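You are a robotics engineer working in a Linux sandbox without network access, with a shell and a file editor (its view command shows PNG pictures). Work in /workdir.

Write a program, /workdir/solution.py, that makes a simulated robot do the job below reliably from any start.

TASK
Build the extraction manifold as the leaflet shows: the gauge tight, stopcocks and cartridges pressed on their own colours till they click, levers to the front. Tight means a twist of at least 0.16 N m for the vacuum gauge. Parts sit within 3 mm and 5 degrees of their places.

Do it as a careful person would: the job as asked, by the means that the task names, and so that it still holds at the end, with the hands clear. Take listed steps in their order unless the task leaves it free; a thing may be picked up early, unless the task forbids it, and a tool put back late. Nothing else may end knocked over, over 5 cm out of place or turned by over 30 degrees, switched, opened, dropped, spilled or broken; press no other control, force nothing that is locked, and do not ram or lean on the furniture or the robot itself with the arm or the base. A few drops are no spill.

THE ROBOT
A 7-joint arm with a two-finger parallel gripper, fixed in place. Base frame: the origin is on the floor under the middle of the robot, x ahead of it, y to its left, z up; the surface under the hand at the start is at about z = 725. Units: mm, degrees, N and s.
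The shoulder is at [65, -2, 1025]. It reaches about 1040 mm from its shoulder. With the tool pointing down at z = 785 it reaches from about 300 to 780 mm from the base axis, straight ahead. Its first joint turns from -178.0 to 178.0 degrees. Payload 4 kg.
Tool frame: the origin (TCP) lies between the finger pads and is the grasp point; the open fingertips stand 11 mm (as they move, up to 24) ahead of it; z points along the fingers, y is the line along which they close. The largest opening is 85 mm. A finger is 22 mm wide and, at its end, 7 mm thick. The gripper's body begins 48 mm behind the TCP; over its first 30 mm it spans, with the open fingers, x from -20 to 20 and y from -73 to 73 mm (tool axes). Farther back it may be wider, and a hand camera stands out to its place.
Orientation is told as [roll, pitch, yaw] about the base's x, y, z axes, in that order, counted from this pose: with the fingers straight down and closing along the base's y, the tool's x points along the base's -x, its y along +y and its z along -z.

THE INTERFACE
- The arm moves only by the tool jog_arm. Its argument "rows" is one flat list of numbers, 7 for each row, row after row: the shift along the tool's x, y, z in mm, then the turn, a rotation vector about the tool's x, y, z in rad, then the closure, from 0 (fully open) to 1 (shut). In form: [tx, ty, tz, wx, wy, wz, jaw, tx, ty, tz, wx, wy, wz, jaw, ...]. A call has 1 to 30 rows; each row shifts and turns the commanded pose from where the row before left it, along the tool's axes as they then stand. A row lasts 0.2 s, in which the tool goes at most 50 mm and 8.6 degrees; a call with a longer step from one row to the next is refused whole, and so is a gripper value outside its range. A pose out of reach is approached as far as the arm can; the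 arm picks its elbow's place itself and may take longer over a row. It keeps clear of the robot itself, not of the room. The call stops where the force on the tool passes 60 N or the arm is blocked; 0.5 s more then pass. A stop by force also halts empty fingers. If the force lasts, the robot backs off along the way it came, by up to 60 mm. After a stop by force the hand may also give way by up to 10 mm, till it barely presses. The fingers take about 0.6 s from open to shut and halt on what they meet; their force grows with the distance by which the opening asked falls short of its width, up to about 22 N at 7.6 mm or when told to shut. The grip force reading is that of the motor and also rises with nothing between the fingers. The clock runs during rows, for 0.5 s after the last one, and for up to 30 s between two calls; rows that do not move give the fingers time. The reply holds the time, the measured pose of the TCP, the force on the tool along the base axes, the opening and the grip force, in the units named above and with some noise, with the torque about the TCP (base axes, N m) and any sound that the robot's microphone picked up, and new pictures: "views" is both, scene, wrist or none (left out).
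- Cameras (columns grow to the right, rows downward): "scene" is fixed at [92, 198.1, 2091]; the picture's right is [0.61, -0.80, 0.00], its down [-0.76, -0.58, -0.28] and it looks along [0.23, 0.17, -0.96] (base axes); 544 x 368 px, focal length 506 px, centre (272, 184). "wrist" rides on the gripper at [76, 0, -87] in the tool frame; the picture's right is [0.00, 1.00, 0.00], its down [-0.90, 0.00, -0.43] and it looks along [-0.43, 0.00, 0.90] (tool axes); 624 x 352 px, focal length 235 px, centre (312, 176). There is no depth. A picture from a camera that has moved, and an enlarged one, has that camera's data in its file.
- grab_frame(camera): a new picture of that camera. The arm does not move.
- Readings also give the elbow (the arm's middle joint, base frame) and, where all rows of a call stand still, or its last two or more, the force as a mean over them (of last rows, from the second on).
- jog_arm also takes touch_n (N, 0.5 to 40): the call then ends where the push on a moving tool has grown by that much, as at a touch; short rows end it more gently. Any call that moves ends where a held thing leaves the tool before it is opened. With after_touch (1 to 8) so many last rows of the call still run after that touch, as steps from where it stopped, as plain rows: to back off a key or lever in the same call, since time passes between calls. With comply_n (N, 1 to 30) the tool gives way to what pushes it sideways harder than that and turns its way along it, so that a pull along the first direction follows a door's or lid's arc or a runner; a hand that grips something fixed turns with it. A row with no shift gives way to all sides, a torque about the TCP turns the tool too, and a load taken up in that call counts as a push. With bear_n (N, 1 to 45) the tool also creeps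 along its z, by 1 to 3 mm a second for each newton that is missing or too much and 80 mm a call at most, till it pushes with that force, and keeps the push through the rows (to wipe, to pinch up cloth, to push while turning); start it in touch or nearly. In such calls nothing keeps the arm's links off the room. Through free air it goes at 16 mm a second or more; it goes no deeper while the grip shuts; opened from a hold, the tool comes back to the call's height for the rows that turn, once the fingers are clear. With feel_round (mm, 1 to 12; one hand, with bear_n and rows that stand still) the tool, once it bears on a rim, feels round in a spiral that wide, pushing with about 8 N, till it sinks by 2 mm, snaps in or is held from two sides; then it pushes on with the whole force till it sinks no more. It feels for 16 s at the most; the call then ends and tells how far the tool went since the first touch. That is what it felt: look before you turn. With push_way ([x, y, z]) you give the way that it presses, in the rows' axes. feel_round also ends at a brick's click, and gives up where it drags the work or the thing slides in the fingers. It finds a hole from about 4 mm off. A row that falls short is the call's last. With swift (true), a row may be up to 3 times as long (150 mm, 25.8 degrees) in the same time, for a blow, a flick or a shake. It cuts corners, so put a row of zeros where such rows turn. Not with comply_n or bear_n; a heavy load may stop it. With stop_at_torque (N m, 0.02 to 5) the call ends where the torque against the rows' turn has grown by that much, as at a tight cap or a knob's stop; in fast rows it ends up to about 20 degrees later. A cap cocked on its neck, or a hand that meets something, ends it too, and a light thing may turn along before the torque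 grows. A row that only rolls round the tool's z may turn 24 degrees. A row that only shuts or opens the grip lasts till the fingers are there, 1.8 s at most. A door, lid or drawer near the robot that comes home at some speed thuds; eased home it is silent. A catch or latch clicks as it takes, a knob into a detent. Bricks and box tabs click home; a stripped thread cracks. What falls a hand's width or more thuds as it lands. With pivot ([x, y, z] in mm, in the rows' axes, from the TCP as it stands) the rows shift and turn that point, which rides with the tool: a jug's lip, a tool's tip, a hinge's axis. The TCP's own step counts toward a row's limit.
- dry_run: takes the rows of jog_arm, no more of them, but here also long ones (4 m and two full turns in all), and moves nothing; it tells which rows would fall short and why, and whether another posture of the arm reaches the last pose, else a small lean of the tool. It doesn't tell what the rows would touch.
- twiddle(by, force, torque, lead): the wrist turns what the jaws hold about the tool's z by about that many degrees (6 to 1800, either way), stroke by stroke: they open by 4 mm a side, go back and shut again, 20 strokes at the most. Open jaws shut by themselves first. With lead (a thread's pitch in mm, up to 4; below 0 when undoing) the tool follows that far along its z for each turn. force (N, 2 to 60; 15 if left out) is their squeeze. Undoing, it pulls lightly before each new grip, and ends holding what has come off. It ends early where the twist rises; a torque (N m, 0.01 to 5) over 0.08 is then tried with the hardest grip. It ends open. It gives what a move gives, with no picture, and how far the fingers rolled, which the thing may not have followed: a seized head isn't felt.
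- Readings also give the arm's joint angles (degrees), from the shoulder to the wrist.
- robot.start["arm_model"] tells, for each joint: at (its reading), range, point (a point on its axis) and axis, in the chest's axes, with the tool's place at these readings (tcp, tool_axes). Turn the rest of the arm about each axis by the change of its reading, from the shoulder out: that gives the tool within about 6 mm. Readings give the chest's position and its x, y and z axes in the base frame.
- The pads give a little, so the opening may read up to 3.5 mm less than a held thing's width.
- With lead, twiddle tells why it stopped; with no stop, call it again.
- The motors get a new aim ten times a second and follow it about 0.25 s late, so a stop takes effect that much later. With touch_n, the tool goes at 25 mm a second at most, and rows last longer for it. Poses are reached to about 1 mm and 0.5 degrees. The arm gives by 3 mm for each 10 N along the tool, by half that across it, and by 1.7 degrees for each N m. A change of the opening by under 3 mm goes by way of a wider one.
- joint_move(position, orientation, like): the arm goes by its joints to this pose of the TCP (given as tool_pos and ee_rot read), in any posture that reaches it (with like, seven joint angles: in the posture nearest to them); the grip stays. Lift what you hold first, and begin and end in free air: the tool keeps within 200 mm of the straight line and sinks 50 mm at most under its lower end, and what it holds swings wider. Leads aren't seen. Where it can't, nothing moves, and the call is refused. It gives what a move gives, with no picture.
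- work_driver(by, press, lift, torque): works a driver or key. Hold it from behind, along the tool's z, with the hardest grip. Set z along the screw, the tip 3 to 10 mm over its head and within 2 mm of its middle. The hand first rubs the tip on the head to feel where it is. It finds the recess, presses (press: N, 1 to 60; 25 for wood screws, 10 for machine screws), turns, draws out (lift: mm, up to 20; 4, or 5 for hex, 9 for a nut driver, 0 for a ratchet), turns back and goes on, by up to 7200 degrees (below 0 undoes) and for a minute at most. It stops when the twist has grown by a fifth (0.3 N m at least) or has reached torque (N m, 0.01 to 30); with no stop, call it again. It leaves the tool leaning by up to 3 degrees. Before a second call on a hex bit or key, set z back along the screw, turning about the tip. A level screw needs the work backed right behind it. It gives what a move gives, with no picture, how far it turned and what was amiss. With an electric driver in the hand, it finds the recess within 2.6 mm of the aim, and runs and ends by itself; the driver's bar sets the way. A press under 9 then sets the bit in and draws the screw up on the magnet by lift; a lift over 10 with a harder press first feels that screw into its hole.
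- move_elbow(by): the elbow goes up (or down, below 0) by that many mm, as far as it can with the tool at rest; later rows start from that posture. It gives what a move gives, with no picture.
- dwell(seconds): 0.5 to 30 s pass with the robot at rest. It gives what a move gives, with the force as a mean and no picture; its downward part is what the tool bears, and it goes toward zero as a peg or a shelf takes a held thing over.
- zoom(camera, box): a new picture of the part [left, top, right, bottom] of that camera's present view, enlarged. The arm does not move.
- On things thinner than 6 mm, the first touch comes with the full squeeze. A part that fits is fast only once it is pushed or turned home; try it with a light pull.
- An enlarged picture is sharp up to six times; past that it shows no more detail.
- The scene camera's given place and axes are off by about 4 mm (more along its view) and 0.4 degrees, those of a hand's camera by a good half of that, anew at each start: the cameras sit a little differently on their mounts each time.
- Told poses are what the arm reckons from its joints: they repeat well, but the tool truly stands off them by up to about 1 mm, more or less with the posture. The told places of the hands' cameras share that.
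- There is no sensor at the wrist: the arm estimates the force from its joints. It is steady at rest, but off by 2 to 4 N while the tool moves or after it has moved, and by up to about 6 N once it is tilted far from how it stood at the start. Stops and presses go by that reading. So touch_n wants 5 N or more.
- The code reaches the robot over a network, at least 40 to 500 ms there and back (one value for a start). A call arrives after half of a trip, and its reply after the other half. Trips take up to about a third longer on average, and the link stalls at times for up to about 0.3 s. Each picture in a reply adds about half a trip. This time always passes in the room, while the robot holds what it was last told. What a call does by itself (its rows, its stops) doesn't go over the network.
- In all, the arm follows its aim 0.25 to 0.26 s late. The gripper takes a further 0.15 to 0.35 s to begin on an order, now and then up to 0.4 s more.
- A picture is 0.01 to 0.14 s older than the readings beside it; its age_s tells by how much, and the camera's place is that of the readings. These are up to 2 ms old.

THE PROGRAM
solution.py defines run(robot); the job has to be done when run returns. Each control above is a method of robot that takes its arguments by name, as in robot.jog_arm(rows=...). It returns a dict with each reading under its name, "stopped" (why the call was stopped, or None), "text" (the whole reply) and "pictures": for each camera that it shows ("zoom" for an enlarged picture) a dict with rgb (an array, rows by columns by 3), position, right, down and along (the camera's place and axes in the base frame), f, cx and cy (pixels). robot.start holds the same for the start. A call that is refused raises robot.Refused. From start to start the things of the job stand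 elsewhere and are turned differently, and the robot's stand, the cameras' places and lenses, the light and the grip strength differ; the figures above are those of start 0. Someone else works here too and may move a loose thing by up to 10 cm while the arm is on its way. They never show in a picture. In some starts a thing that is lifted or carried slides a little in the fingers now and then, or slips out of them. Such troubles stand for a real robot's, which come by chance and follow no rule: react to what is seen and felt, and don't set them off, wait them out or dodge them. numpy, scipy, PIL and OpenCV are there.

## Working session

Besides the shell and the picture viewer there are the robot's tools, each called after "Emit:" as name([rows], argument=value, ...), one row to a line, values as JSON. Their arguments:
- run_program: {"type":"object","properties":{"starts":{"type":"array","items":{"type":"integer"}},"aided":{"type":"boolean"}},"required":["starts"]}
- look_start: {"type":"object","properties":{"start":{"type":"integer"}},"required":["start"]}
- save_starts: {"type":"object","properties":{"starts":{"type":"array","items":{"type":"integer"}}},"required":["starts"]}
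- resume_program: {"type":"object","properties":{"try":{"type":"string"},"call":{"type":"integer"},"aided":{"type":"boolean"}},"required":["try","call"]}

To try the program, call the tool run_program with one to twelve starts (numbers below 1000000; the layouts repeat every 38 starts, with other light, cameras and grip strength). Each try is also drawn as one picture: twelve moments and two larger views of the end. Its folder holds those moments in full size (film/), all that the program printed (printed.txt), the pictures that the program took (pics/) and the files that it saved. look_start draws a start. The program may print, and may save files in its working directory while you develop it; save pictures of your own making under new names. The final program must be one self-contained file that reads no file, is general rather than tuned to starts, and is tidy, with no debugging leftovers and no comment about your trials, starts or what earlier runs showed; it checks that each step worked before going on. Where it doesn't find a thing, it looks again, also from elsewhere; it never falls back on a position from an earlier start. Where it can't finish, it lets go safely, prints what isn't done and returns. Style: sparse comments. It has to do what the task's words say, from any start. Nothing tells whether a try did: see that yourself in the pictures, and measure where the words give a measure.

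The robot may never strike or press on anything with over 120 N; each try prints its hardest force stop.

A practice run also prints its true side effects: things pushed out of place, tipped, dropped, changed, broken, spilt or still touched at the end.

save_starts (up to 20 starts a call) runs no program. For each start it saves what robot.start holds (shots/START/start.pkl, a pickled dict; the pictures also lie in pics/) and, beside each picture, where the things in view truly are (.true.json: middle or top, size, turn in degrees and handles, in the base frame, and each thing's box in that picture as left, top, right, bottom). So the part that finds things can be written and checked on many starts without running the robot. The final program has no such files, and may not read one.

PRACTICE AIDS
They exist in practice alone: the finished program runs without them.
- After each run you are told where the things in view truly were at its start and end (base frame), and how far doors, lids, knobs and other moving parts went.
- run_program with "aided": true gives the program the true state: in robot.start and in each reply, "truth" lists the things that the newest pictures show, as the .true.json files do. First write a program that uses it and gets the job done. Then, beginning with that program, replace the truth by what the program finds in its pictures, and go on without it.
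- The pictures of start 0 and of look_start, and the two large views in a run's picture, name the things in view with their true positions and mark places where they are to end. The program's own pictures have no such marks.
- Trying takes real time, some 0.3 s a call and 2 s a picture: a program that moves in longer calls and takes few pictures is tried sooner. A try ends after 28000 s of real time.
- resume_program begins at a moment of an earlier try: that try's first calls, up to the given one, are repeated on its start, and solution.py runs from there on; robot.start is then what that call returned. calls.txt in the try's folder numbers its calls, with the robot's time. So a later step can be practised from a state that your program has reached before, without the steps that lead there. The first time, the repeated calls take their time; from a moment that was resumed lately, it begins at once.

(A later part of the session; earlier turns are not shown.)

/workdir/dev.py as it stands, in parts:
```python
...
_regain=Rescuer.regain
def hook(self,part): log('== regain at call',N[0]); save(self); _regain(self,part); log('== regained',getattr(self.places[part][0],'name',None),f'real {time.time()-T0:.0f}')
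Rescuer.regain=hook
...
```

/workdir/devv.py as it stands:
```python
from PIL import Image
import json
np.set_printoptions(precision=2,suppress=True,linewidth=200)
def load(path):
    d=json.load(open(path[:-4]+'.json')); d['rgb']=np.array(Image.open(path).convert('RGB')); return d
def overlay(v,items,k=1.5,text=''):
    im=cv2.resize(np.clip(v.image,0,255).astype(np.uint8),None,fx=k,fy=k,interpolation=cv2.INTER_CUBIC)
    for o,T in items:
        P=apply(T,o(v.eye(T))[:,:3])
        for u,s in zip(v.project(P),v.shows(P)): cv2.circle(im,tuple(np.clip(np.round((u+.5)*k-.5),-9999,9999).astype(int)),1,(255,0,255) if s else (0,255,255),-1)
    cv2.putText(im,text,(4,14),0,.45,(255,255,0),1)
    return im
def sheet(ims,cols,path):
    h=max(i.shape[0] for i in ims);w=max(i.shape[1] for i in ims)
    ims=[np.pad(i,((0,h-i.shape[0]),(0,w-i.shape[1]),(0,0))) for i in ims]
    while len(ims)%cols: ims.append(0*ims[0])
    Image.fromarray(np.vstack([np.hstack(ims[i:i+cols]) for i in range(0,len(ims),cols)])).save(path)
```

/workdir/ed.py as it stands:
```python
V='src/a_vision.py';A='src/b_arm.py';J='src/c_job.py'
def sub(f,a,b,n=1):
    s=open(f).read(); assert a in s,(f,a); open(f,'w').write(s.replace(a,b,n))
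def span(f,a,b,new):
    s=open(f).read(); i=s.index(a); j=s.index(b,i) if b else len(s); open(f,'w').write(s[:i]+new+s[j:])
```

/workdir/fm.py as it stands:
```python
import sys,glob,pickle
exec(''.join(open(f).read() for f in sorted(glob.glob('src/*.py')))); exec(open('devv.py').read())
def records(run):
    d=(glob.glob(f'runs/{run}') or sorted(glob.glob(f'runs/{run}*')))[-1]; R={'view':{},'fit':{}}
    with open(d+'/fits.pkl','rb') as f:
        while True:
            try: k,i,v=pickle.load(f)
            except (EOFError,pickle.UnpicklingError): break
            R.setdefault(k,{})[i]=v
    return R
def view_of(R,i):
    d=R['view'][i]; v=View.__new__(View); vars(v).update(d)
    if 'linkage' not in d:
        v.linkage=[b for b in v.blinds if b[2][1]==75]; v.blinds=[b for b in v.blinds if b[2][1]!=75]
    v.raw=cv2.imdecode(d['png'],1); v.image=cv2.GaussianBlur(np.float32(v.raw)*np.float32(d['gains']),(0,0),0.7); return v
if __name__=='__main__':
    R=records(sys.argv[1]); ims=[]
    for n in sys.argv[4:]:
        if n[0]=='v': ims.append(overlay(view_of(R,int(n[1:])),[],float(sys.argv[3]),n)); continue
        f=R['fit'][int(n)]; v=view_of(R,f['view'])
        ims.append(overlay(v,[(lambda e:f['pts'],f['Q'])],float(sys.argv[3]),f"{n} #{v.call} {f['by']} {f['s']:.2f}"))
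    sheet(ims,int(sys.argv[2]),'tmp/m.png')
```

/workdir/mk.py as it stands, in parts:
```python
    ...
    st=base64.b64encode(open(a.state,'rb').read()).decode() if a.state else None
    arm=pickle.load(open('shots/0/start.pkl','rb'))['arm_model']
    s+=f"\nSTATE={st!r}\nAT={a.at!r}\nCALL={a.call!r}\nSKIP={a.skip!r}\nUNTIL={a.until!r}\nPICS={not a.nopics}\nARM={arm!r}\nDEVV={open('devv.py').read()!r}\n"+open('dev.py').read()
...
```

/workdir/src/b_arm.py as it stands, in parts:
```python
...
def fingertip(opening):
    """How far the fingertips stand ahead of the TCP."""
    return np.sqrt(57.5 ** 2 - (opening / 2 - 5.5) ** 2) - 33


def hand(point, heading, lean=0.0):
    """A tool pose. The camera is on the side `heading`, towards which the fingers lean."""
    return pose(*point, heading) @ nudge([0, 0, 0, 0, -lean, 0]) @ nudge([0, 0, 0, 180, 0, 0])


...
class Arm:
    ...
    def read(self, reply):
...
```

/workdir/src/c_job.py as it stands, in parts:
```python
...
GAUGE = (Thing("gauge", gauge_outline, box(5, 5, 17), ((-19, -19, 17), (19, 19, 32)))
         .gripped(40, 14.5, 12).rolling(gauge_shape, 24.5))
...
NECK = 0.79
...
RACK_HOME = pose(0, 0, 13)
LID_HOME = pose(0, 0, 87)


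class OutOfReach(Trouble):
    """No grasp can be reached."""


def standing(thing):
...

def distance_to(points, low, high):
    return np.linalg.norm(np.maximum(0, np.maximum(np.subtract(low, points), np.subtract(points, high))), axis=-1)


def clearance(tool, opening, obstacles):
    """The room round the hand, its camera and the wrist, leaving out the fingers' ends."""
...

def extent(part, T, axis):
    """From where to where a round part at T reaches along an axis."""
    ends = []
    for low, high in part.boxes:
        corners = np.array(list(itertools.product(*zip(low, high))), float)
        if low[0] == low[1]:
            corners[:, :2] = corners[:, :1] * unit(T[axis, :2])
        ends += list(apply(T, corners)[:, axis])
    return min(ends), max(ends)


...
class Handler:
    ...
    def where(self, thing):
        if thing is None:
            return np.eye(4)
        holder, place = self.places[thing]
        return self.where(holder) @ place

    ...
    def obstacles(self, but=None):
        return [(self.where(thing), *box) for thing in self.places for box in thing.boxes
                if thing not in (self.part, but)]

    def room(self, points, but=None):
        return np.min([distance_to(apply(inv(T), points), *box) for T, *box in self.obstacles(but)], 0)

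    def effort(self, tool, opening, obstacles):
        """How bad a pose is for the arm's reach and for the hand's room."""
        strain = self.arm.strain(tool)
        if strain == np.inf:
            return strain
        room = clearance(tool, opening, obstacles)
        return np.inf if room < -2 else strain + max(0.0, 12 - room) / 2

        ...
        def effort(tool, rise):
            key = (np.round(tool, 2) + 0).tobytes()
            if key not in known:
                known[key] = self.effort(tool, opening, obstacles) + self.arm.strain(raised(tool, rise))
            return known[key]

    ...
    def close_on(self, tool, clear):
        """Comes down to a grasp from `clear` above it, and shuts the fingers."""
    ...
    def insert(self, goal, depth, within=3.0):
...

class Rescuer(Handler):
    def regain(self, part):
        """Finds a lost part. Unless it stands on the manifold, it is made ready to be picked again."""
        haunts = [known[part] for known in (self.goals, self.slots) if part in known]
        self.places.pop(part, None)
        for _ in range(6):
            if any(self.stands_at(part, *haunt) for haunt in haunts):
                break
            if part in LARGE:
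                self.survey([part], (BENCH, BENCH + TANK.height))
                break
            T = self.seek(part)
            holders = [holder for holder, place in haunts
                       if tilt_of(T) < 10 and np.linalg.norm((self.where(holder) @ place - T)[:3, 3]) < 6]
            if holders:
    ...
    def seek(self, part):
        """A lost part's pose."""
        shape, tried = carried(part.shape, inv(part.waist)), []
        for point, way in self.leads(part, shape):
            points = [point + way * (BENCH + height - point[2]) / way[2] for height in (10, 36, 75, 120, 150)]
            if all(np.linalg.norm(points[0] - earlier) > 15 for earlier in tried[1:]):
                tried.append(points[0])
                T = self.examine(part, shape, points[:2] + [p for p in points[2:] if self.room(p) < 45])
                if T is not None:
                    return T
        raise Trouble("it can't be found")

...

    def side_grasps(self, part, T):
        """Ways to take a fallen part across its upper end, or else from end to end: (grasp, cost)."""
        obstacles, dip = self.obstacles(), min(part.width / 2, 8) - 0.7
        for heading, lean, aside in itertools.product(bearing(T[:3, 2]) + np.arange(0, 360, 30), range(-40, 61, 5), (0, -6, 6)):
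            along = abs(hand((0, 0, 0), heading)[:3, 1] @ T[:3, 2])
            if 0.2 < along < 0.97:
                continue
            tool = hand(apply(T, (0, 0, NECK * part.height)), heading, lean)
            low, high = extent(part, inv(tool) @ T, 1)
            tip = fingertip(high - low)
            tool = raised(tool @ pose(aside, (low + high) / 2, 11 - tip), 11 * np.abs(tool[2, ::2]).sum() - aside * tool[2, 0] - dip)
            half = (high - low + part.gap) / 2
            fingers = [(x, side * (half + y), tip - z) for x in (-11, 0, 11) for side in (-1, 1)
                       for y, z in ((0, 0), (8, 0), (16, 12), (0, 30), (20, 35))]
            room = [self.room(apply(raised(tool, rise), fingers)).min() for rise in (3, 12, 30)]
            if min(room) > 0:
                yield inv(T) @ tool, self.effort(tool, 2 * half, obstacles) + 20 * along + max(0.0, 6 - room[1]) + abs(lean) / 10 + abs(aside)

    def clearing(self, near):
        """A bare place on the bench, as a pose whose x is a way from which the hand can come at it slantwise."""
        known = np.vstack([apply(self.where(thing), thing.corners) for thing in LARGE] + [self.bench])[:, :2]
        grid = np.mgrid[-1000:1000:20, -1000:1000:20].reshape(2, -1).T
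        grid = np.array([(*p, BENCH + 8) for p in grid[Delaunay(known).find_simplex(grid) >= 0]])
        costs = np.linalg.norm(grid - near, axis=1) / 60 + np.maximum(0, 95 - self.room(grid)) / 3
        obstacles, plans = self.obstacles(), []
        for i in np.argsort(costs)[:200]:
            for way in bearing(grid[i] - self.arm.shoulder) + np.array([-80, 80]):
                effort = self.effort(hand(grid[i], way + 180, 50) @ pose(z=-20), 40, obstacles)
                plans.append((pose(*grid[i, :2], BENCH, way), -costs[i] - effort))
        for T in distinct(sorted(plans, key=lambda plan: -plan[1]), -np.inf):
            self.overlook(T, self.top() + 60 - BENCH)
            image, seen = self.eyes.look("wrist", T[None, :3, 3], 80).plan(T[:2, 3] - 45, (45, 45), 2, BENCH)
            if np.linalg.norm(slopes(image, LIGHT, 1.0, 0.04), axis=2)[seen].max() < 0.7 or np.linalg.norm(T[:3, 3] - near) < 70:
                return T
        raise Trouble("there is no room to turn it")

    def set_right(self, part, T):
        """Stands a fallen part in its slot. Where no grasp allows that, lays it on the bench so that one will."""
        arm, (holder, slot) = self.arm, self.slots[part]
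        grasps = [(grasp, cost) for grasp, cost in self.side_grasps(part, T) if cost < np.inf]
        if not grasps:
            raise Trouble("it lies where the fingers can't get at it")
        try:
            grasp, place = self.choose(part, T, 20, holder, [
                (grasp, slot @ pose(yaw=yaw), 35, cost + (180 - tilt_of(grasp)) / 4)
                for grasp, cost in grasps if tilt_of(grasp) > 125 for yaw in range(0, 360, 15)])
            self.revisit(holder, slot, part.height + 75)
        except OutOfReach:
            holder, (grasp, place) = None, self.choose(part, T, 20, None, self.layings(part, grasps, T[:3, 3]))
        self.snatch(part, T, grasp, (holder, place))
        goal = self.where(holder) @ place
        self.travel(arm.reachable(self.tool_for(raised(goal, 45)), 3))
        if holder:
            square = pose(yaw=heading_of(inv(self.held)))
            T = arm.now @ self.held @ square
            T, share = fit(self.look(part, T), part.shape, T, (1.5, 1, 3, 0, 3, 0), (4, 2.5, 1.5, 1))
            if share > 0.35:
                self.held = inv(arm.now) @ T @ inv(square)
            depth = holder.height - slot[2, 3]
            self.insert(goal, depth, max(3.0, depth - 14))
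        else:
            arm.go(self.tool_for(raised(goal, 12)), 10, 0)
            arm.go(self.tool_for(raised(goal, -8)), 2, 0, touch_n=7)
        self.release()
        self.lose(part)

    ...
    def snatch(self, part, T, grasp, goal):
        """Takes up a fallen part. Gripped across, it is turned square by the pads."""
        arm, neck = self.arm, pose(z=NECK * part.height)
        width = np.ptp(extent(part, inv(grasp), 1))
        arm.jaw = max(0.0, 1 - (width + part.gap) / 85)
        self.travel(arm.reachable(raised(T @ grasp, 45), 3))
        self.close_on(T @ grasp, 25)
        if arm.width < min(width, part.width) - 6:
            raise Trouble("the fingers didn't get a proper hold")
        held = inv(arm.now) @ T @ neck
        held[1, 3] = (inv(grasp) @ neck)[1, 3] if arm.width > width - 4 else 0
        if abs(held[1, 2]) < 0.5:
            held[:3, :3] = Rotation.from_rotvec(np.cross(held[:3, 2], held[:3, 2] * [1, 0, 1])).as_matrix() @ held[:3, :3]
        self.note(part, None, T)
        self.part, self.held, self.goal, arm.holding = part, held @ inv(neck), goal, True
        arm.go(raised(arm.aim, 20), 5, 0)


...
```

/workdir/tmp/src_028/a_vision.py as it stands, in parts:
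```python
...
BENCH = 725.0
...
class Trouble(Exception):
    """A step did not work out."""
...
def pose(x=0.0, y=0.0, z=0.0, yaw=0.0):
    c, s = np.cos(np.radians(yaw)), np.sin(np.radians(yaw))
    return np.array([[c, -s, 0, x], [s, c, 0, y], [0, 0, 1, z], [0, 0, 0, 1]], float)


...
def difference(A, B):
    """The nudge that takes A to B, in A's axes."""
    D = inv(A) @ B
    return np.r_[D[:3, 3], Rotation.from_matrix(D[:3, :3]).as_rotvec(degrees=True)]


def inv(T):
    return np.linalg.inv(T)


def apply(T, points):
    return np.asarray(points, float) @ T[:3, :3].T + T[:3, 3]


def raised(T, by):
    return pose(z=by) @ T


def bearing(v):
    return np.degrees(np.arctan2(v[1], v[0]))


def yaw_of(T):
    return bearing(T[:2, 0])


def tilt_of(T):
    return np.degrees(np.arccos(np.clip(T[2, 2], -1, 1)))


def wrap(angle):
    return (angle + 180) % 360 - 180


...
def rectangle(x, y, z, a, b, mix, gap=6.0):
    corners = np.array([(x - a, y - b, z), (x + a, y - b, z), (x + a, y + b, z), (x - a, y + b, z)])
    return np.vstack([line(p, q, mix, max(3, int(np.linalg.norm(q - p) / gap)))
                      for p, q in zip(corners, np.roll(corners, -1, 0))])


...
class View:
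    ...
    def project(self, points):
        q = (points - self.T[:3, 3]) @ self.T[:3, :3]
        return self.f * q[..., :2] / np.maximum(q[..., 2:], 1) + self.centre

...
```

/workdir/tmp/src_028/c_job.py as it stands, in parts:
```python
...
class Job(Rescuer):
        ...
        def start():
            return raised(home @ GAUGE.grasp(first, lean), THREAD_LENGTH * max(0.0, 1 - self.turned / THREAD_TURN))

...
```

View /workdir/tmp/m.png

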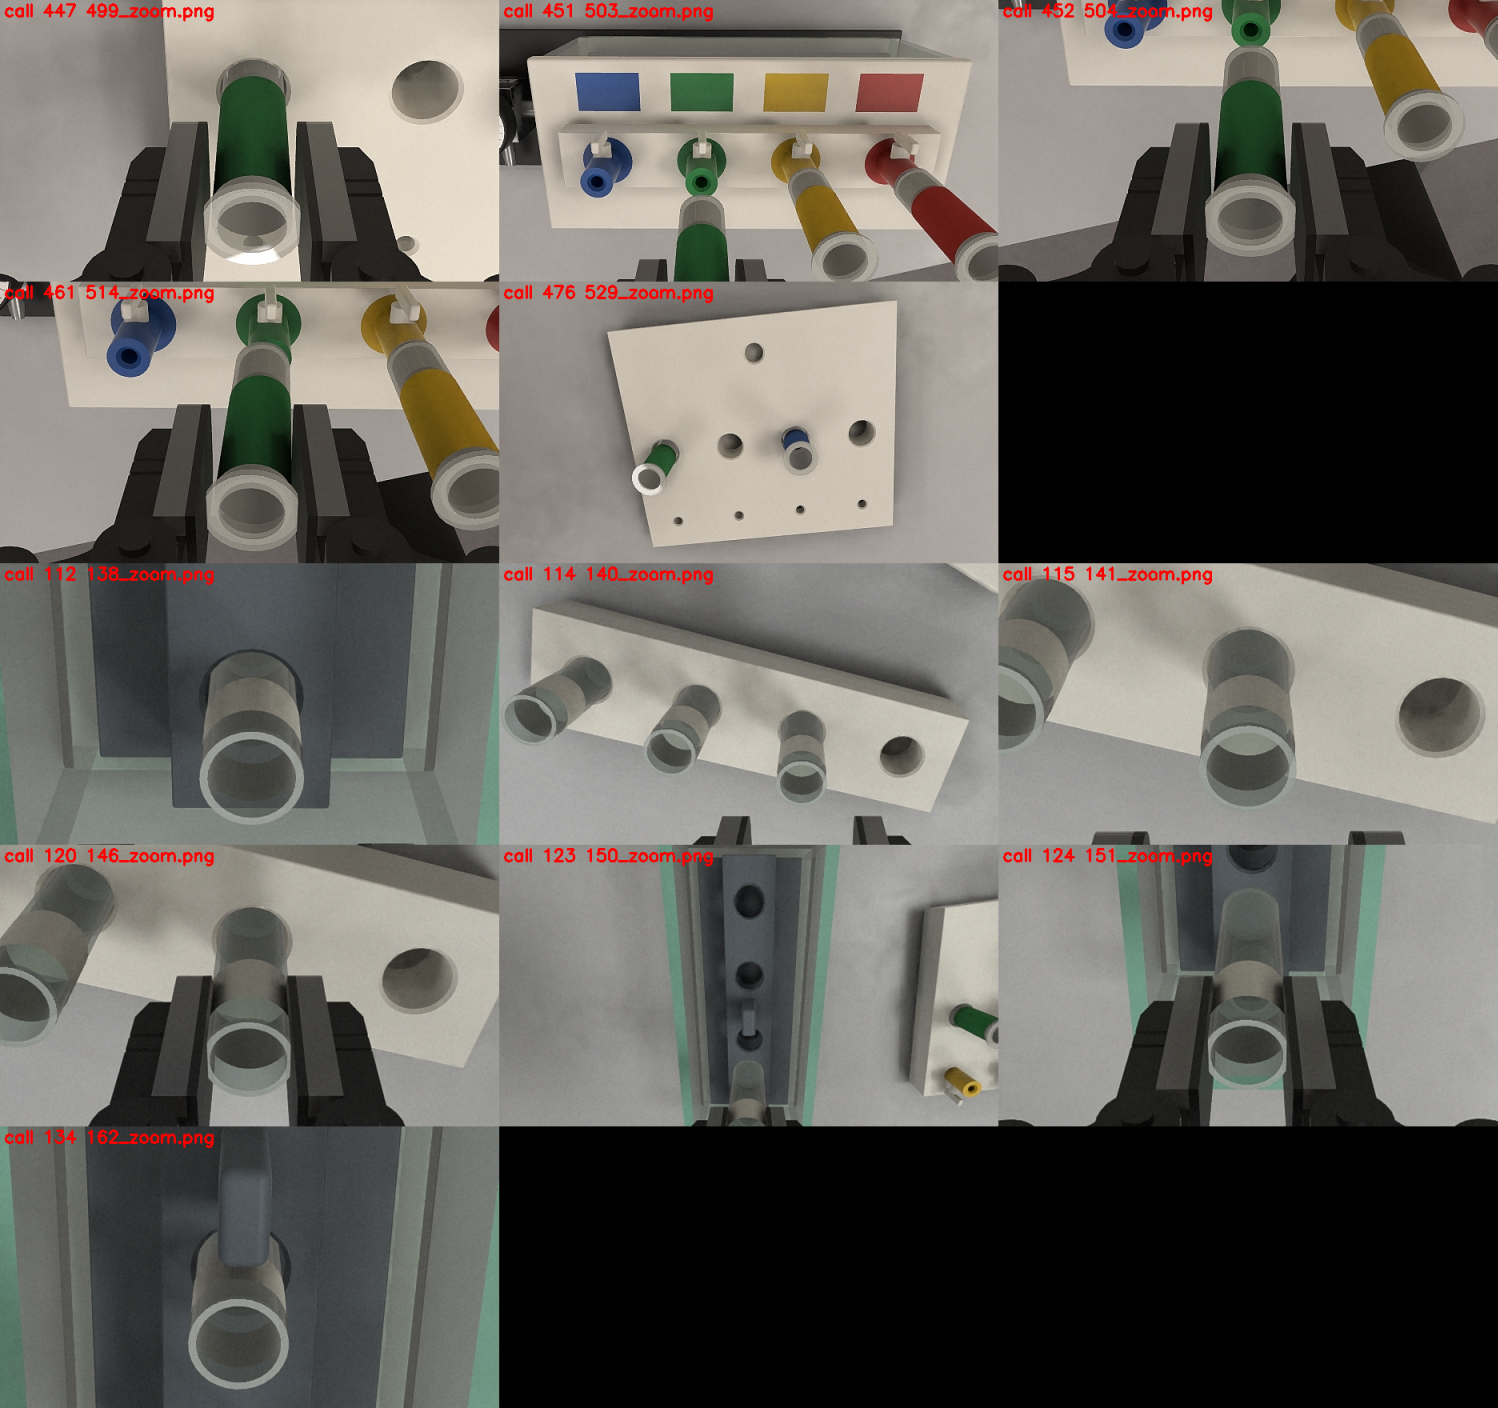

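```bash
cd /workdir && cat > off.py <<'E'
import sys,io; sys.path.insert(0,'.')
from fm import *
ALL={p.name:p for p in [GAUGE,*LARGE,*TUBES,*STOPCOCKS.values(),*CARTRIDGES.values()]}
class Up(pickle.Unpickler):
    def persistent_load(s,i): return ALL[i]
def job_at(run,call):
    class R: start=pickle.load(open('shots/0/start.pkl','rb'))
    j=Job.__new__(Job); j.arm=Arm(R); name,n,(d,*_)=Up(open(f'runs/{run}/state_{call}.pkl','rb')).load(); vars(j).update(d); return j
def cases(run):
    """(state call, part, pose) for every FOUND line"""
    R=records(run); call=None; tris=[]; lines=open(f'runs/{run}/log.txt').read().split('\n')
    for i,l in enumerate(lines):
        w=l.split()
        if l.startswith('== regain at'): call=int(w[-1])
        if l.startswith('fit') and w[1]=='tri': tris.append(R['fit'][int(w[0][3:])])
        if l.startswith('FOUND'):
            part=ALL[l[6:l.index(' [')]]; c=np.array(l[l.index('[')+1:l.index(']')].split(),float); tilt=float(w[w.index('tilt')+1])
            f=lambda t:(lambda T:np.linalg.norm(apply(T,(part.corners.min(0)+part.corners.max(0))/2*[0,0,1])-c)+abs(tilt_of(T)-tilt)-5*t['s'])(t['Q']@inv(part.waist))
            nxt=[x for x in lines[i+1:] if x.startswith(('!!!','PLAN','== reg','FOUND'))][:3]
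            yield call,part,min(tris[-9:],key=f)['Q']@inv(part.waist),l,nxt
E
cat > tmp/t22.py <<'E'
from off import *
call,part,T,l,_=next(cases('029_start21')); j=job_at('029_start21',call)
print(l, 'in tray', apply(inv(j.where(TRAY))@T,(0,0,25)).round(1), wrap(bearing(T[:3,2])-yaw_of(j.where(TRAY))))
ob=j.obstacles(); dip=7.3
for dh in (0,180):
  for lean in (-20,0,20,40):
    o=[]
    for aside in (-12,-9,-6,0,6,9,12):
        tool=hand(apply(T,(0,0,NECK*32)),bearing(T[:3,2])+dh,lean); low,high=extent(part,inv(tool)@T,1); tip=fingertip(high-low)
        tool = raised(tool @ pose(aside, (low + high) / 2, 11 - tip), 11 * np.abs(tool[2, ::2]).sum() - aside * tool[2, 0] - dip)
        half=(high-low+part.gap)/2
        fingers = [(x, side * (half + y), tip - z) for x in (-11, 0, 11) for side in (-1, 1) for y, z in ((0, 0), (8, 0), (16, 12), (0, 30), (20, 35))]
        o.append('%4.1f/%4.1f'%(min(j.room(apply(raised(tool, rise), fingers)).min() for rise in (3, 12, 30)),j.effort(tool,2*half,ob)))
    print(dh,lean,o)
E
PYTHONPATH=. python3 tmp/t22.py; grep -h "can't get at it" runs/*/log.txt | awk '{print $2,$3}' | sort | uniq -c; grep -l "can't get at it" runs/*/log.txt
```

```text
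      4 gauge ("it
      3 green cartridge
      3 red cartridge
      3 tube 4
runs/023_start41/log.txt
runs/023_start43/log.txt
runs/024_start52/log.txt
runs/029_start21/log.txtTraceback (most recent call last):
  File "/workdir/tmp/t22.py", line 1, in <module>
    from off import *
  File "/workdir/off.py", line 2, in <module>
    from fm import *
  File "/workdir/fm.py", line 2, in <module>
    exec(''.join(open(f).read() for f in sorted(glob.glob('src/*.py')))); exec(open('devv.py').read())
    ~~~~^^^^^^^^^^^^^^^^^^^^^^^^^^^^^^^^^^^^^^^^^^^^^^^^^^^^^^^^^^^^^^^^
  File "<string>", line 11, in <module>
ModuleNotFoundError: No module named 'cv2'
```

```bash
cd /workdir && printf '#!/bin/bash\nPYTHONPATH=/workdir:$PYTHONPATH python3 "$@"\n' > py && chmod +x py && ./py tmp/t22.py
```

```text
FOUND gauge [701. 299. 766.] tilt 48 err [-1. -1. -0.] true tilt 49 in tray [ 1.2 16.3 47. ] -65.1118059114552
0 -20 [' 0.0/ 1.6', ' 0.0/ 1.7', ' 0.0/ 1.7', ' 0.0/ 1.3', ' 0.0/ 1.4', ' 0.0/ 1.7', ' 0.0/ 1.9']
0 0 [' 0.0/ 3.7', ' 0.0/ 3.4', ' 0.0/ 3.4', ' 0.0/ 3.9', ' 0.0/ 4.2', ' 0.0/ 4.2', ' 0.0/ 4.2']
0 20 [' 0.0/ inf', ' 0.0/ inf', ' 0.0/ inf', ' 0.0/ inf', ' 0.0/ inf', ' 0.0/ inf', ' 0.0/ inf']
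0 40 [' 0.0/ inf', ' 0.0/ inf', ' 0.0/ inf', ' 0.0/ inf', ' 0.0/ inf', ' 0.0/ inf', ' 0.0/ inf']
180 -20 [' 0.0/ inf', ' 0.0/ inf', ' 0.0/ inf', ' 0.0/ inf', ' 0.0/ inf', ' 0.0/ inf', ' 0.0/ inf']
180 0 [' 0.0/ 1.8', ' 0.0/ 1.8', ' 0.0/ 1.7', ' 0.0/ 1.4', ' 0.0/ 0.9', ' 0.0/ 0.8', ' 0.0/ 1.0']
180 20 [' 0.0/ 1.9', ' 0.0/ 1.7', ' 0.0/ 1.4', ' 0.0/ 1.3', ' 0.0/ 1.7', ' 0.0/ 1.6', ' 0.0/ 1.5']
180 40 [' 0.0/ inf', ' 0.0/ inf', ' 0.0/ inf', ' 0.0/ inf', ' 0.0/12.8', ' 0.0/12.4', ' 0.0/11.8']
```

```bash
cd /workdir && for r in 77 84 89; do echo "## $r"; grep -E "^(FOUND|PLAN|#.*close_on<snatch.*touch|#.*grip<close_on|!!!.*(met|proper))" runs/027_start$r/log.txt | grep -B3 "fingers met" | grep -v "^--" | cut -c1-175 | sed -E 's/close_on<snatch//; s/\(.the fingers met something.*TRUTH/MET/' | head -16; done
```

```text
## 77
FOUND red stopcock [488. 159. 759.] tilt 90 err [-0.2 0.1 0.8] true tilt 90
PLAN fittings stand leans 45 45 along -0.0 to [495.1 122.4 745. 97.8 0. ]
#362 674.8 12  touch=9 [485.3,145.6,798.3] [0.1,44.9,-101.8] F[0.6,0.6,-0.1] M0.22 w34.0 j-56,117,79 >> TOUCH
!!! red stopcock MET [([488.0, 159.0, 758.0], -11.0, 90, [749.0, 768.0])]
FOUND red stopcock [488. 159. 759.] tilt 90 err [-0.5 -0.2 1.1] true tilt 90
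PLAN fittings stand leans 45 45 along 0.0 to [495.5 123.8 745. 97.8 0. ]
#388 726.4 12  touch=9 [485.5,144.8,797.9] [0.2,45.2,-101.5] F[-1.9,3.3,2.8] M-0.15 w34.0 j10,119,-20 >> TOUCH
!!! red stopcock MET [([488.0, 159.0, 758.0], -11.0, 90, [749.0, 768.0])]
## 84
FOUND yellow stopcock [355. 230. 731.] tilt 88 err [-0.3 -0.5 0.6] true tilt 90
PLAN fittings stand leans 35 53 along -0.0 to [434.3 205.6 745. -37.3 0. ]
#428 936.3 12  touch=9 [373.3,231.8,759.1] [-0.2,34.5,6.6] F[1.7,-0.9,1.2] M-0.25 w33.7 j-58,83,126 >> TOUCH
!!! yellow stopcock MET [([355.0, 230.0, 730.0], 96.0, 90, [721.0, 740.0])]
FOUND yellow stopcock [355. 230. 731.] tilt 89 err [-0.2 -0.2 1. ] true tilt 90
PLAN fittings stand leans 35 54 along 0.0 to [434.2 205.3 745. -37.3 0. ]
#453 987.8 12  touch=9 [373.8,232.4,757.4] [0.1,33.5,6.3] F[2.7,-0.1,-0.4] M-0.14 w33.7 j-62,84,122 >> TOUCH
!!! yellow stopcock MET [([355.0, 230.0, 730.0], 96.0, 90, [721.0, 740.0])]
FOUND yellow stopcock [354. 230. 730.] tilt 90 err [-0.6 -0. -0.1] true tilt 90
PLAN fittings stand leans 35 55 along 0.0 to [434.3 205.2 745. -37.3 0. ]
#479 1042.2 12  touch=9 [372.8,231.8,758.4] [-0.1,34.2,5.3] F[2.3,0.8,0.7] M-0.21 w33.7 j-74,84,114 >> TOUCH
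!!! yellow stopcock MET [([355.0, 230.0, 730.0], 96.0, 90, [721.0, 740.0])]
## 89
FOUND green stopcock [363. 203. 730.] tilt 92 err [-0.3 -0.6 0.4] true tilt 90
PLAN fittings stand leans 40 52 along 0.0 to [437.2 228. 745. -87.9 0. ]
#202 479.9 12  touch=9 [382.0,208.9,757.3] [0.0,38.4,13.9] F[-2.0,-2.1,0.3] M-0.19 w33.8 j-47,78,140 >> TOUCH
!!! green stopcock MET [([363.0, 204.0, 730.0], 104.0, 90, [721.0, 740.0])]
```

```bash
cd /workdir && grep -h "TOUCH" runs/02[3-9]*/log.txt | sed -E 's/^#[0-9]+ [0-9.]+ [0-9]+ ([a-z_<]+) .*F\[([-0-9.]+),([-0-9.]+),([-0-9.]+)\].*/\1 \4/' | awk '{k=$1; v[k]=v[k]" "int($2+0.5); n[k]++} END{for(k in v) print k,n[k],substr(v[k],1,150)}'; grep -E "^#(42[4-9]|45[0-4]) " runs/027_start84/log.txt | cut -c1-170; grep -B8 "^#453 " runs/027_start84/log.txt | grep -E "^fit" | cut -c1-80
```

```text
set_right<regain 29  0 3 0 1 0 0 0 0 -1 1 0 2 0 2 1 0 3 2 1 2 3 5 3 4 4 1 0 1 2
insert<set_right 2  3 2
travel<travel 4  2 1 1 2
lower<plug 62  0 0 1 1 2 1 0 0 0 1 0 2 0 0 2 2 1 1 3 0 4 3 4 3 1 1 0 1 1 2 2 2 1 1 0 0 0 1 2 0 0 1 1 1 0 1 0 0 2 2 2 1 1 1 0 1 0 0 0 0 0 0
close_on<snatch 6  0 3 1 0 1 0
close_on<set_right 3  4 4 3
lower<insert 78  2 2 3 1 1 3 0 2 1 2 2 0 2 1 1 1 0 2 1 2 3 1 0 2 2 2 2 2 2 1 2 2 2 1 2 -1 0 0 1 0 -1 0 4 -1 0 2 -1 3 2 1 2 2 0 5 5 2 0 2 1 0 1 0 2 0 0 1 -2 1 1 0 1 1 
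#424 927.6 19 travel<travel [372.1,231.1,865.8] [0.3,34.9,6.5] F[1.3,-0.1,-1.4] M-0.22 w33.7 j-63,81,125
#425 931.4 4 travel<travel touch=15 [371.8,231.3,796.8] [0.3,35.0,6.4] F[1.0,-0.1,0.9] M-0.24 w33.7 j-60,83,125
#426 932.2 1 close_on<snatch [371.8,230.9,783.0] [-0.1,35.2,6.7] F[2.1,0.5,-0.8] M-0.28 w33.7 j-59,83,126
#427 933.6 4 align<close_on [371.9,230.8,779.8] [-0.1,35.2,6.7] F[2.0,0.0,-0.6] M-0.23 w33.7 j-59,83,126
#428 936.3 12 close_on<snatch touch=9 [373.3,231.8,759.1] [-0.2,34.5,6.6] F[1.7,-0.9,1.2] M-0.25 w33.7 j-58,83,126 >> TOUCH
#429 938.5 8 travel<travel [373.2,231.8,944.5] [-0.1,34.7,6.7] F[0.8,0.5,-1.2] M-0.22 w33.7 j-66,76,125
#450 982.7 4 travel<travel touch=15 [371.6,231.9,797.8] [-0.3,34.9,6.1] F[1.6,-1.7,0.3] M-0.22 w33.7 j-65,83,122
#451 983.5 1 close_on<snatch [372.5,231.8,783.4] [0.1,35.1,6.4] F[1.6,-0.6,-0.5] M-0.25 w33.7 j-64,83,122
#452 984.9 4 align<close_on [372.6,231.4,780.7] [0.1,35.1,6.3] F[0.8,-0.3,-0.4] M-0.19 w33.7 j-64,83,122
#453 987.8 12 close_on<snatch touch=9 [373.8,232.4,757.4] [0.1,33.5,6.3] F[2.7,-0.1,-0.4] M-0.14 w33.7 j-62,84,122 >> TOUCH
#454 990.1 8 travel<travel [372.0,232.9,945.7] [0.4,32.6,6.4] F[2.2,-0.1,-1.3] M-0.38 w33.7 j-72,78,120
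fit367 tray sight<revisit s0.94 d[0. 0.1 0. 0. 0. 0. ] -> [512.4 191.2 725. -47.
```

```bash
cd /workdir && cat > tmp/t23.py <<'E'
from off import *
ims=[]
for run,k in (('027_start84',428),('027_start84',453),('027_start89',202),('027_start77',362)):
    R=records(run); f=[f for f in R['fit'].values() if f['name']=='tri' and R['view'][f['view']]['call']<k][-9:]; f=max(f,key=lambda f:f['s']); v=view_of(R,f['view'])
    l=[l for l in open(f'runs/{run}/log.txt') if l.startswith(f'#{k} ')][0].split(); p,r=eval(l[5]),eval(l[6]); w=float(l[9][1:])
    T=pose(*p); T[:3,:3]=Rotation.from_euler('xyz',r,degrees=True).as_matrix()*[-1,1,-1]
    P=np.vstack([rectangle(0,s*(w/2+3.5),fingertip(w),11,3.5,EITHER,2)[:,:3] for s in(-1,1)]); print(run,apply(T,P)[:,2].min().round(1),f['Q'][2,3].round(1))
    ims.append(overlay(v,[(lambda e:P,T)],1,f'{run} {k}'))
sheet(ims,2,'tmp/m.png')
E
./py tmp/t23.py
```

```text
027_start84 733.5 731.6
027_start84 731.8 732.0
027_start89 732.2 731.1
027_start77 774.0 759.3
```

View /workdir/tmp/m.png

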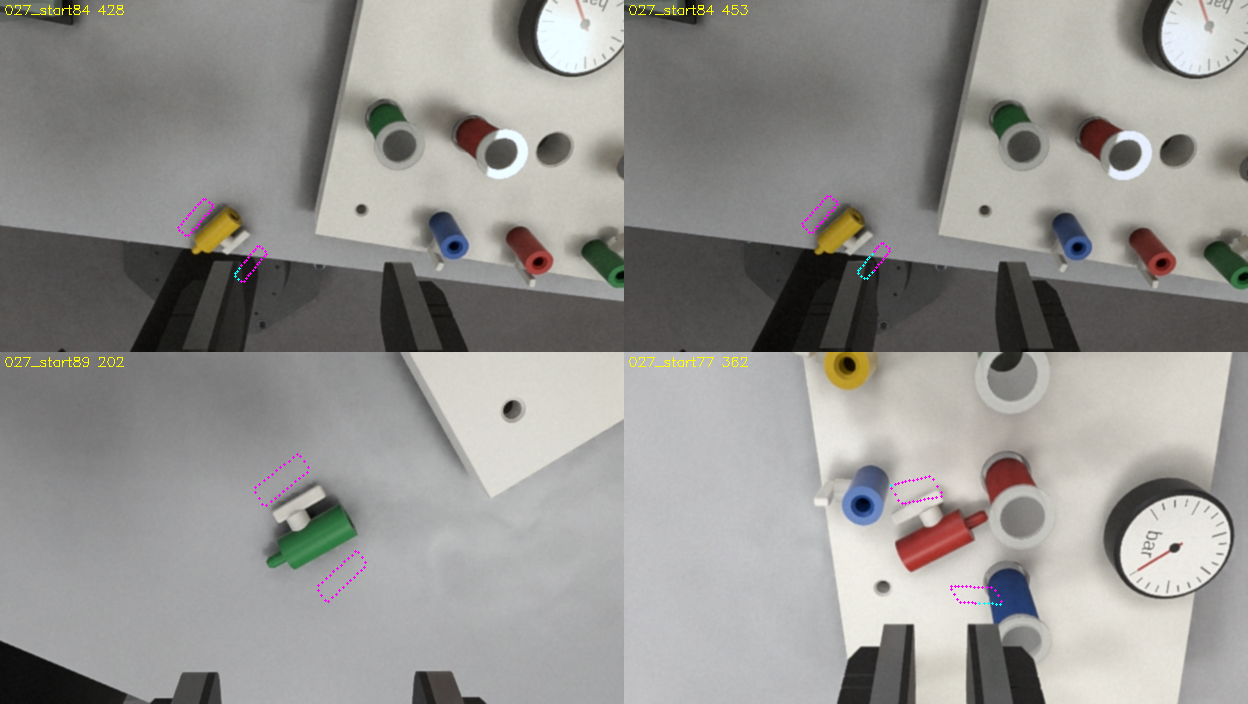

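```bash
cd /workdir && cat > tmp/t24.py <<'E'
from off import *
import re,os
for d in sorted(glob.glob('runs/02[3-9]*/log.txt')):
    run=d.split('/')[1]; call=None
    for l in open(d):
        if l.startswith('== regain at'): call=int(l.split()[-1])
        if 'TOUCH' in l and ('close_on<s' in l or 'travel<travel' in l) and call:
            try: j=job_at(run,call)
            except Exception as e: continue
            l=l.split(); p,r=eval(l[5]),eval(l[6]); w=float(l[9][1:]); j.part=None
            T=pose(*p); T[:3,:3]=Rotation.from_euler('xyz',r,degrees=True).as_matrix()*[-1,1,-1]
            o=[]
            for th in j.places:
                P=np.vstack([rectangle(*(np.add(lo,hi)[:2]/2),hi[2],*(np.subtract(hi,lo)[:2]/2),EITHER,3)[:,:3] for lo,hi in th.boxes]); P=apply(inv(T)@j.where(th),P); P=P[P[:,2]<25]
                if len(P): dd=np.hypot(P[:,0],np.maximum(0,abs(P[:,1])-40)); o.append((dd.min().round(),th.name,P[dd.argmin()].round().tolist()))
            print(run,l[0],l[3][:6],w,'lean %.0f'%(180-tilt_of(T)),'clear %.1f'%clearance(T,w,j.obstacles()),[x[1:] for x in sorted(o)[:2]])
E
./py tmp/t24.py
```

```text
024_start48 #66 close_ 25.7 lean 10 clear 10.0 [('tank', [5.0, -20.0, 25.0]), ('tube stand', [27.0, 10.0, -2.0])]
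024_start48 #97 close_ 25.7 lean 5 clear 12.7 [('tank', [-8.0, 28.0, 25.0]), ('tube stand', [-29.0, -11.0, 0.0])]
024_start48 #128 close_ 25.7 lean 10 clear 11.9 [('tank', [-13.0, 25.0, 25.0]), ('tube stand', [-33.0, -11.0, -2.0])]
026_start76 #103 travel 0.0 lean 35 clear 34.1 [('tank', [0.0, -28.0, 18.0]), ('tube 1', [-225.0, -162.0, -113.0])]
026_start76 #118 travel 0.0 lean 25 clear 36.2 [('tank', [0.0, -40.0, 20.0]), ('tube 1', [-245.0, -161.0, -71.0])]
026_start76 #133 travel 0.0 lean 25 clear 36.0 [('tank', [-0.0, -19.0, 19.0]), ('tube 1', [-244.0, -162.0, -69.0])]
026_start76 #148 travel 0.0 lean 25 clear 36.1 [('tank', [0.0, -25.0, 19.0]), ('tube 1', [-244.0, -162.0, -71.0])]
027_start77 #362 close_ 34.0 lean 45 clear 27.6 [('blue cartridge', [8.0, 37.0, 14.0]), ('blue stopcock', [-8.0, -24.0, 19.0])]
027_start77 #388 close_ 34.0 lean 45 clear 27.3 [('blue stopcock', [-8.0, -24.0, 19.0]), ('blue cartridge', [9.0, 36.0, 14.0])]
027_start84 #428 close_ 33.7 lean 35 clear 12.6 [('fittings stand', [-30.0, -28.0, -13.0]), ('green cartridge', [-48.0, -4.0, -80.0])]
027_start84 #453 close_ 33.7 lean 34 clear 12.5 [('fittings stand', [-28.0, -28.0, -14.0]), ('green cartridge', [-48.0, -4.0, -80.0])]
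027_start84 #479 close_ 33.7 lean 34 clear 13.3 [('fittings stand', [-30.0, -27.0, -14.0]), ('green cartridge', [-48.0, -3.0, -81.0])]
027_start89 #202 close_ 33.8 lean 38 clear 6.7 [('red stopcock', [-20.0, 45.0, -40.0]), ('fittings stand', [-33.0, 42.0, -21.0])]
```

```bash
cd /workdir && cat > tmp/e.py <<'E'
from ed import *
span(J,"def distance_to(","def extent(",'''def distance_to(obstacles, points):
    """How far points are from the nearest of some boxes, each given as (pose, low corner, high corner)."""
    T, low, high = (np.array(column) for column in zip(*obstacles))
    local = (points - T[:, None, :3, 3]) @ T[:, :3, :3]
    return np.linalg.norm(local - np.clip(local, low[:, None], high[:, None]), axis=2).min(0)


def clearance(tool, opening, obstacles):
    """The room round the hand, its camera and the wrist, leaving out the fingers' ends."""
    balls = np.vstack([HAND_BALLS, np.add(FINGER_BALLS, (0, opening / 2, 0, 0))])
    balls = np.vstack([balls, balls * (1, -1, 1, 1)])
    centres = apply(tool, balls[:, :3])
    return (np.minimum(distance_to(obstacles, centres), centres[:, 2] - BENCH) - balls[:, 3]).min()


''')
sub(J,"LID_HOME = pose(0, 0, 87)\n",'''LID_HOME = pose(0, 0, 87)

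# One half of the hand as balls (x, y, z, radius) in the tool's frame.
HAND_BALLS = [(85, 0, -97, 29), (50, 0, -110, 25), (60, 25, -150, 28), (0, 0, -130, 48), (0, 0, -190, 48),
              (0, 20, -85, 38), (0, 52, -62, 20), (-40, 8, -86, 11), (-34, 23, -86, 11), (-23, 34, -86, 11)]
FINGER_BALLS = [(0, 19, -34, 16), (12, 8, -32, 9), (-12, 8, -32, 9), (12, 26, -44, 9), (-12, 26, -44, 9)]
''')
sub(J,"return np.min([distance_to(apply(inv(T), points), *box) for T, *box in self.obstacles(but)], 0)","return distance_to(self.obstacles(but), points)")
sub(J,"if self.room(p) < 45]","if self.room(p)[0] < 45]")
span(J,"    def side_grasps(","    def clearing(",'''    def side_grasps(self, part, T):
        """Ways to take a fallen part across its upper end, or else from end to end, or the gauge askew: (grasp, cost)."""
        obstacles, dip = self.obstacles(), min(part.width / 2, 8) - 0.7
        headings = bearing(T[:3, 2]) + np.arange(0, 360, 15)
        for heading, lean, aside in itertools.product(headings, range(-40, 61, 5), (0, -6, 6)):
            along = abs(hand((0, 0, 0), heading)[:3, 1] @ T[:3, 2])
            askew = 0.15 < along < 0.98
            if askew and part is not GAUGE:
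                continue
            tool = hand(apply(T, (0, 0, NECK * part.height)), heading, lean)
            low, high = extent(part, inv(tool) @ T, 1)
            tip = fingertip(high - low)
            rise = 11 * np.abs(tool[2, ::2]).sum() - aside * tool[2, 0] - dip
            tool = raised(tool @ pose(aside, (low + high) / 2, 11 - tip), rise)
            half = (high - low + part.gap) / 2
            fingers = [(x, side * (half + y), tip - z) for x in np.linspace(-11, 11, 7) for side in (-1, 1)
                       for y, z in ((0, 0), (8, 0), (0, 12), (8, 12), (16, 12), (0, 30), (20, 35))]
            room = [distance_to(obstacles, apply(raised(tool, by), fingers)).min() for by in (3, 12, 30)]
            balked = sum(np.abs(difference(tool, other)).max() < 13 for other in self.balked)
            cost = 20 * along + 30 * askew + 60 * balked + 3 * max(0.0, 4 - room[1]) + abs(lean) / 10 + abs(aside)
            if min(room) > 0:
                yield inv(T) @ tool, cost + self.effort(tool, 2 * half, obstacles)

''')
sub(J,"for grasp, cost in grasps if tilt_of(grasp) > 125 for yaw","for grasp, cost in grasps if tilt_of(grasp) > 125 and cost < 30 for yaw")
sub(J,'''        self.close_on(T @ grasp, 25)
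        if arm.width < min(width, part.width) - 6:
            raise Trouble("the fingers didn't get a proper hold")
''','''        self.balked.append(T @ grasp)
        self.close_on(T @ grasp, 25)
        if arm.width < min(width, part.width, 19) - 6:
            raise Trouble("the fingers didn't get a proper hold")
        self.balked.clear()
''')
sub(J,'''class Rescuer(Handler):
''','''class Rescuer(Handler):
    def __init__(self, robot):
        super().__init__(robot)
        self.bench = []     # points known to be over the bench
        self.balked = []    # tool poses at which a grasp came to nothing

''')
E
./py tmp/e.py; cat > tmp/t22.py <<'E'
from off import *
import time
for d in sorted(glob.glob('runs/02[3-9]*/log.txt')):
  run=d.split('/')[1]
  try:
    for call,part,T,l,nxt in cases(run):
        if not any("get at" in x for x in nxt[:1]): continue
        j=job_at(run,call); j.balked=[]; j.part=None; j.places.pop(part,None); t=time.time()
        G=sorted([g for g in j.side_grasps(part,T) if g[1]<np.inf],key=lambda g:g[1]); print(run,l,len(G),[(round(c),round(g[2,1],2),round(180-tilt_of(T@g))) for g,c in G[:3]],round(time.time()-t,1)); break
  except Exception as e: print(run,repr(e))
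E
./py tmp/t22.py; grep -h "^FOUND" runs/02[7-9]*/log.txt | awk -F'err \\[' '{split($2,a,/[] ]+/); e=sqrt(a[1]^2+a[2]^2+a[3]^2); n++; if(e>3) print $0} END{print n}'
```

```text
023_start41 FOUND green cartridge [503. 374. 735.] tilt 87 err [-0. 1. -0.1] true tilt 84 0 [] 0.2
023_start43 FOUND tube 4 [312. 487. 772.] tilt 16 err [-0.2 -0.2 0.2] true tilt 16 18 [(6, np.float64(0.0), 0), (7, np.float64(0.0), 5), (7, np.float64(0.0), 5)] 0.5
024_start52 FOUND red cartridge [272. 292. 746.] tilt 90 err [0.7 -0.5 0.1] true tilt 89 0 [] 0.2
029_start21 FOUND gauge [701. 299. 766.] tilt 48 err [-1. -1. -0.] true tilt 49 54 [(48, np.float64(0.64), 0), (48, np.float64(-0.64), 0), (51, np.float64(0.64), 0)] 1.1
FOUND red stopcock [476. 148. 774.] tilt 92 err [-2. -0.7 10.1] true tilt 90
FOUND blue stopcock [478. 380. 746.] tilt 89 err [-0.1 1.1 10.3] true tilt 90
FOUND red stopcock [662. 7. 746.] tilt 88 err [0.8 0.5 9.7] true tilt 90
FOUND yellow cartridge [380. 419. 761.] tilt 93 err [-8.8 20.4 0.2] true tilt 89
54
```

```bash
cd /workdir && cat > tmp/e.py <<'E'
from ed import *
sub(J,"if arm.width < min(width, part.width, 19) - 6:","if arm.width < (part.width - 6 if goal[0] else 6):")
E
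./py tmp/e.py; cat > tmp/t25.py <<'E'
from off import *
ims=[]
for d in sorted(glob.glob('runs/027*/log.txt')):
    run=d.split('/')[1]; L=open(d).read().split('\n'); R=None
    for i,l in enumerate(L):
        if l.startswith('FOUND') and 'err' in l and np.linalg.norm(np.array(l.split('err [')[1].split(']')[0].split(),float))>3:
            R=R or records(run); k=i-1; F=[]
            while L[k].startswith(('fit','LEVER')): F.append(L[k]); k-=1
            print(run,l); print('\n'.join(F[::-1]))
            fs=[R['fit'][int(x.split()[0][3:])] for x in F if ' tri ' in x]; f=max(fs,key=lambda f:f['s'])
            for vi in (f['view']-1,f['view']):
                v=view_of(R,vi); im=overlay(v,[(lambda e:f['pts'],f['Q'])],2,''); c=(2*v.project(f['Q'][:3,3])).astype(int); im=np.pad(np.array(im),((200,200),(200,200),(0,0))); ims.append(im[c[1]:c[1]+400,c[0]:c[0]+400])
sheet(ims,4,'tmp/m.png')
E
./py tmp/t25.py
```

```text
027_start77 FOUND red stopcock [476. 148. 774.] tilt 92 err [-2. -0.7 10.1] true tilt 90
fit299 tri s0.89 -> [477.5 144.7 769.4 4.5 91.7]
fit300 tri s0.90 -> [477.5 144.7 769.3 3.5 92.1]
fit301 tri s0.89 -> [477.5 144.7 769.4 4.2 91.8]
fit302 tri s0.89 -> [477.5 144.7 769.3 4.5 91.7]
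fit303 tri s0.87 -> [477.5 144.7 769.4 5.1 91.4]
fit304 spot30 s0.95 -> [478.1 146.3 764.6 22. 91.6]
fit305 tri s0.87 -> [477.5 144.7 769.4 -161.3 91.5]
fit306 tri s0.87 -> [477.5 144.7 769.3 -160.5 91.6]
fit307 tri s0.87 -> [477.5 144.7 769.3 -153.1 92.6]
fit308 tri s0.62 -> [477.4 144.6 769.5 1.5 86.6]
027_start86 FOUND blue stopcock [478. 380. 746.] tilt 89 err [-0.1 1.1 10.3] true tilt 90
fit239 tri s0.84 -> [476.2 383.8 741.6 6.5 89.6]
fit240 tri s0.85 -> [476.2 383.8 741.6 -7.6 88.9]
fit241 tri s0.85 -> [476.2 383.8 741.7 -15.8 88.5]
fit242 tri s0.83 -> [476.2 383.8 741.6 -8.7 88.9]
fit243 tri s0.85 -> [476.1 383.8 741.4 35.2 90.8]
fit244 spot30 s0.87 -> [474.4 384.6 736.7 -151.5 93.4]
fit245 tri s0.83 -> [476.2 383.8 741.7 11.6 88.6]
fit246 tri s0.83 -> [476.2 383.8 741.7 11.5 88.6]
fit247 tri s0.83 -> [476.2 383.8 741.7 10.2 88.2]
fit248 tri s0.56 -> [476.5 383.9 743. 100.3 67. ]
027_start87 FOUND red stopcock [662. 7. 746.] tilt 88 err [0.8 0.5 9.7] true tilt 90
fit244 tri s0.83 -> [661.7 2.2 741.3 32.7 87.6]
fit245 tri s0.83 -> [661.7 2.2 741.2 27.7 88.1]
fit246 tri s0.82 -> [661.6 2.3 741.2 24.6 88.5]
fit247 tri s0.85 -> [661.6 2.3 741.1 22.5 88.7]
fit248 tri s0.85 -> [661.6 2.3 741.1 17.4 89.3]
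fit249 spot30 s0.97 -> [661.1 1.6 739. -161.4 87.9]
fit250 tri s0.85 -> [661.6 2.3 741.1 15.7 88.7]
fit251 tri s0.85 -> [661.6 2.3 741.2 16.4 88.4]
fit252 tri s0.85 -> [661.6 2.3 741.1 15.3 88.7]
fit253 tri s0.66 -> [662. 2.2 742.4 -67.3 62.5]
027_start91 FOUND yellow cartridge [380. 419. 761.] tilt 93 err [-8.8 20.4 0.2] true tilt 89
fit303 tri s0.08 -> [363.1 434.3 797.9 -133.6 35. ]
fit304 tri s0.13 -> [363.9 428.1 788.5 -85.8 45. ]
fit305 tri s0.51 -> [384.1 408.1 759.4 28.3 91.3]
fit306 tri s0.14 -> [365.8 428.2 786.2 -120.7 45.3]
fit307 tri s0.44 -> [383.3 408.4 757.2 7.1 93.4]
fit308 spot30 s0.64 -> [389.8 414.6 794. 146.4 62.1]
fit309 tri s0.35 -> [386.2 410.1 772.1 -46.2 54.4]
fit310 tri s0.43 -> [384.2 412.4 765.1 -9.1 97.3]
fit311 tri s0.19 -> [373.7 418. 797.5 143.7 47.2]
fit312 tri s0.67 -> [384.3 408.7 760.6 6.2 93.3]
```

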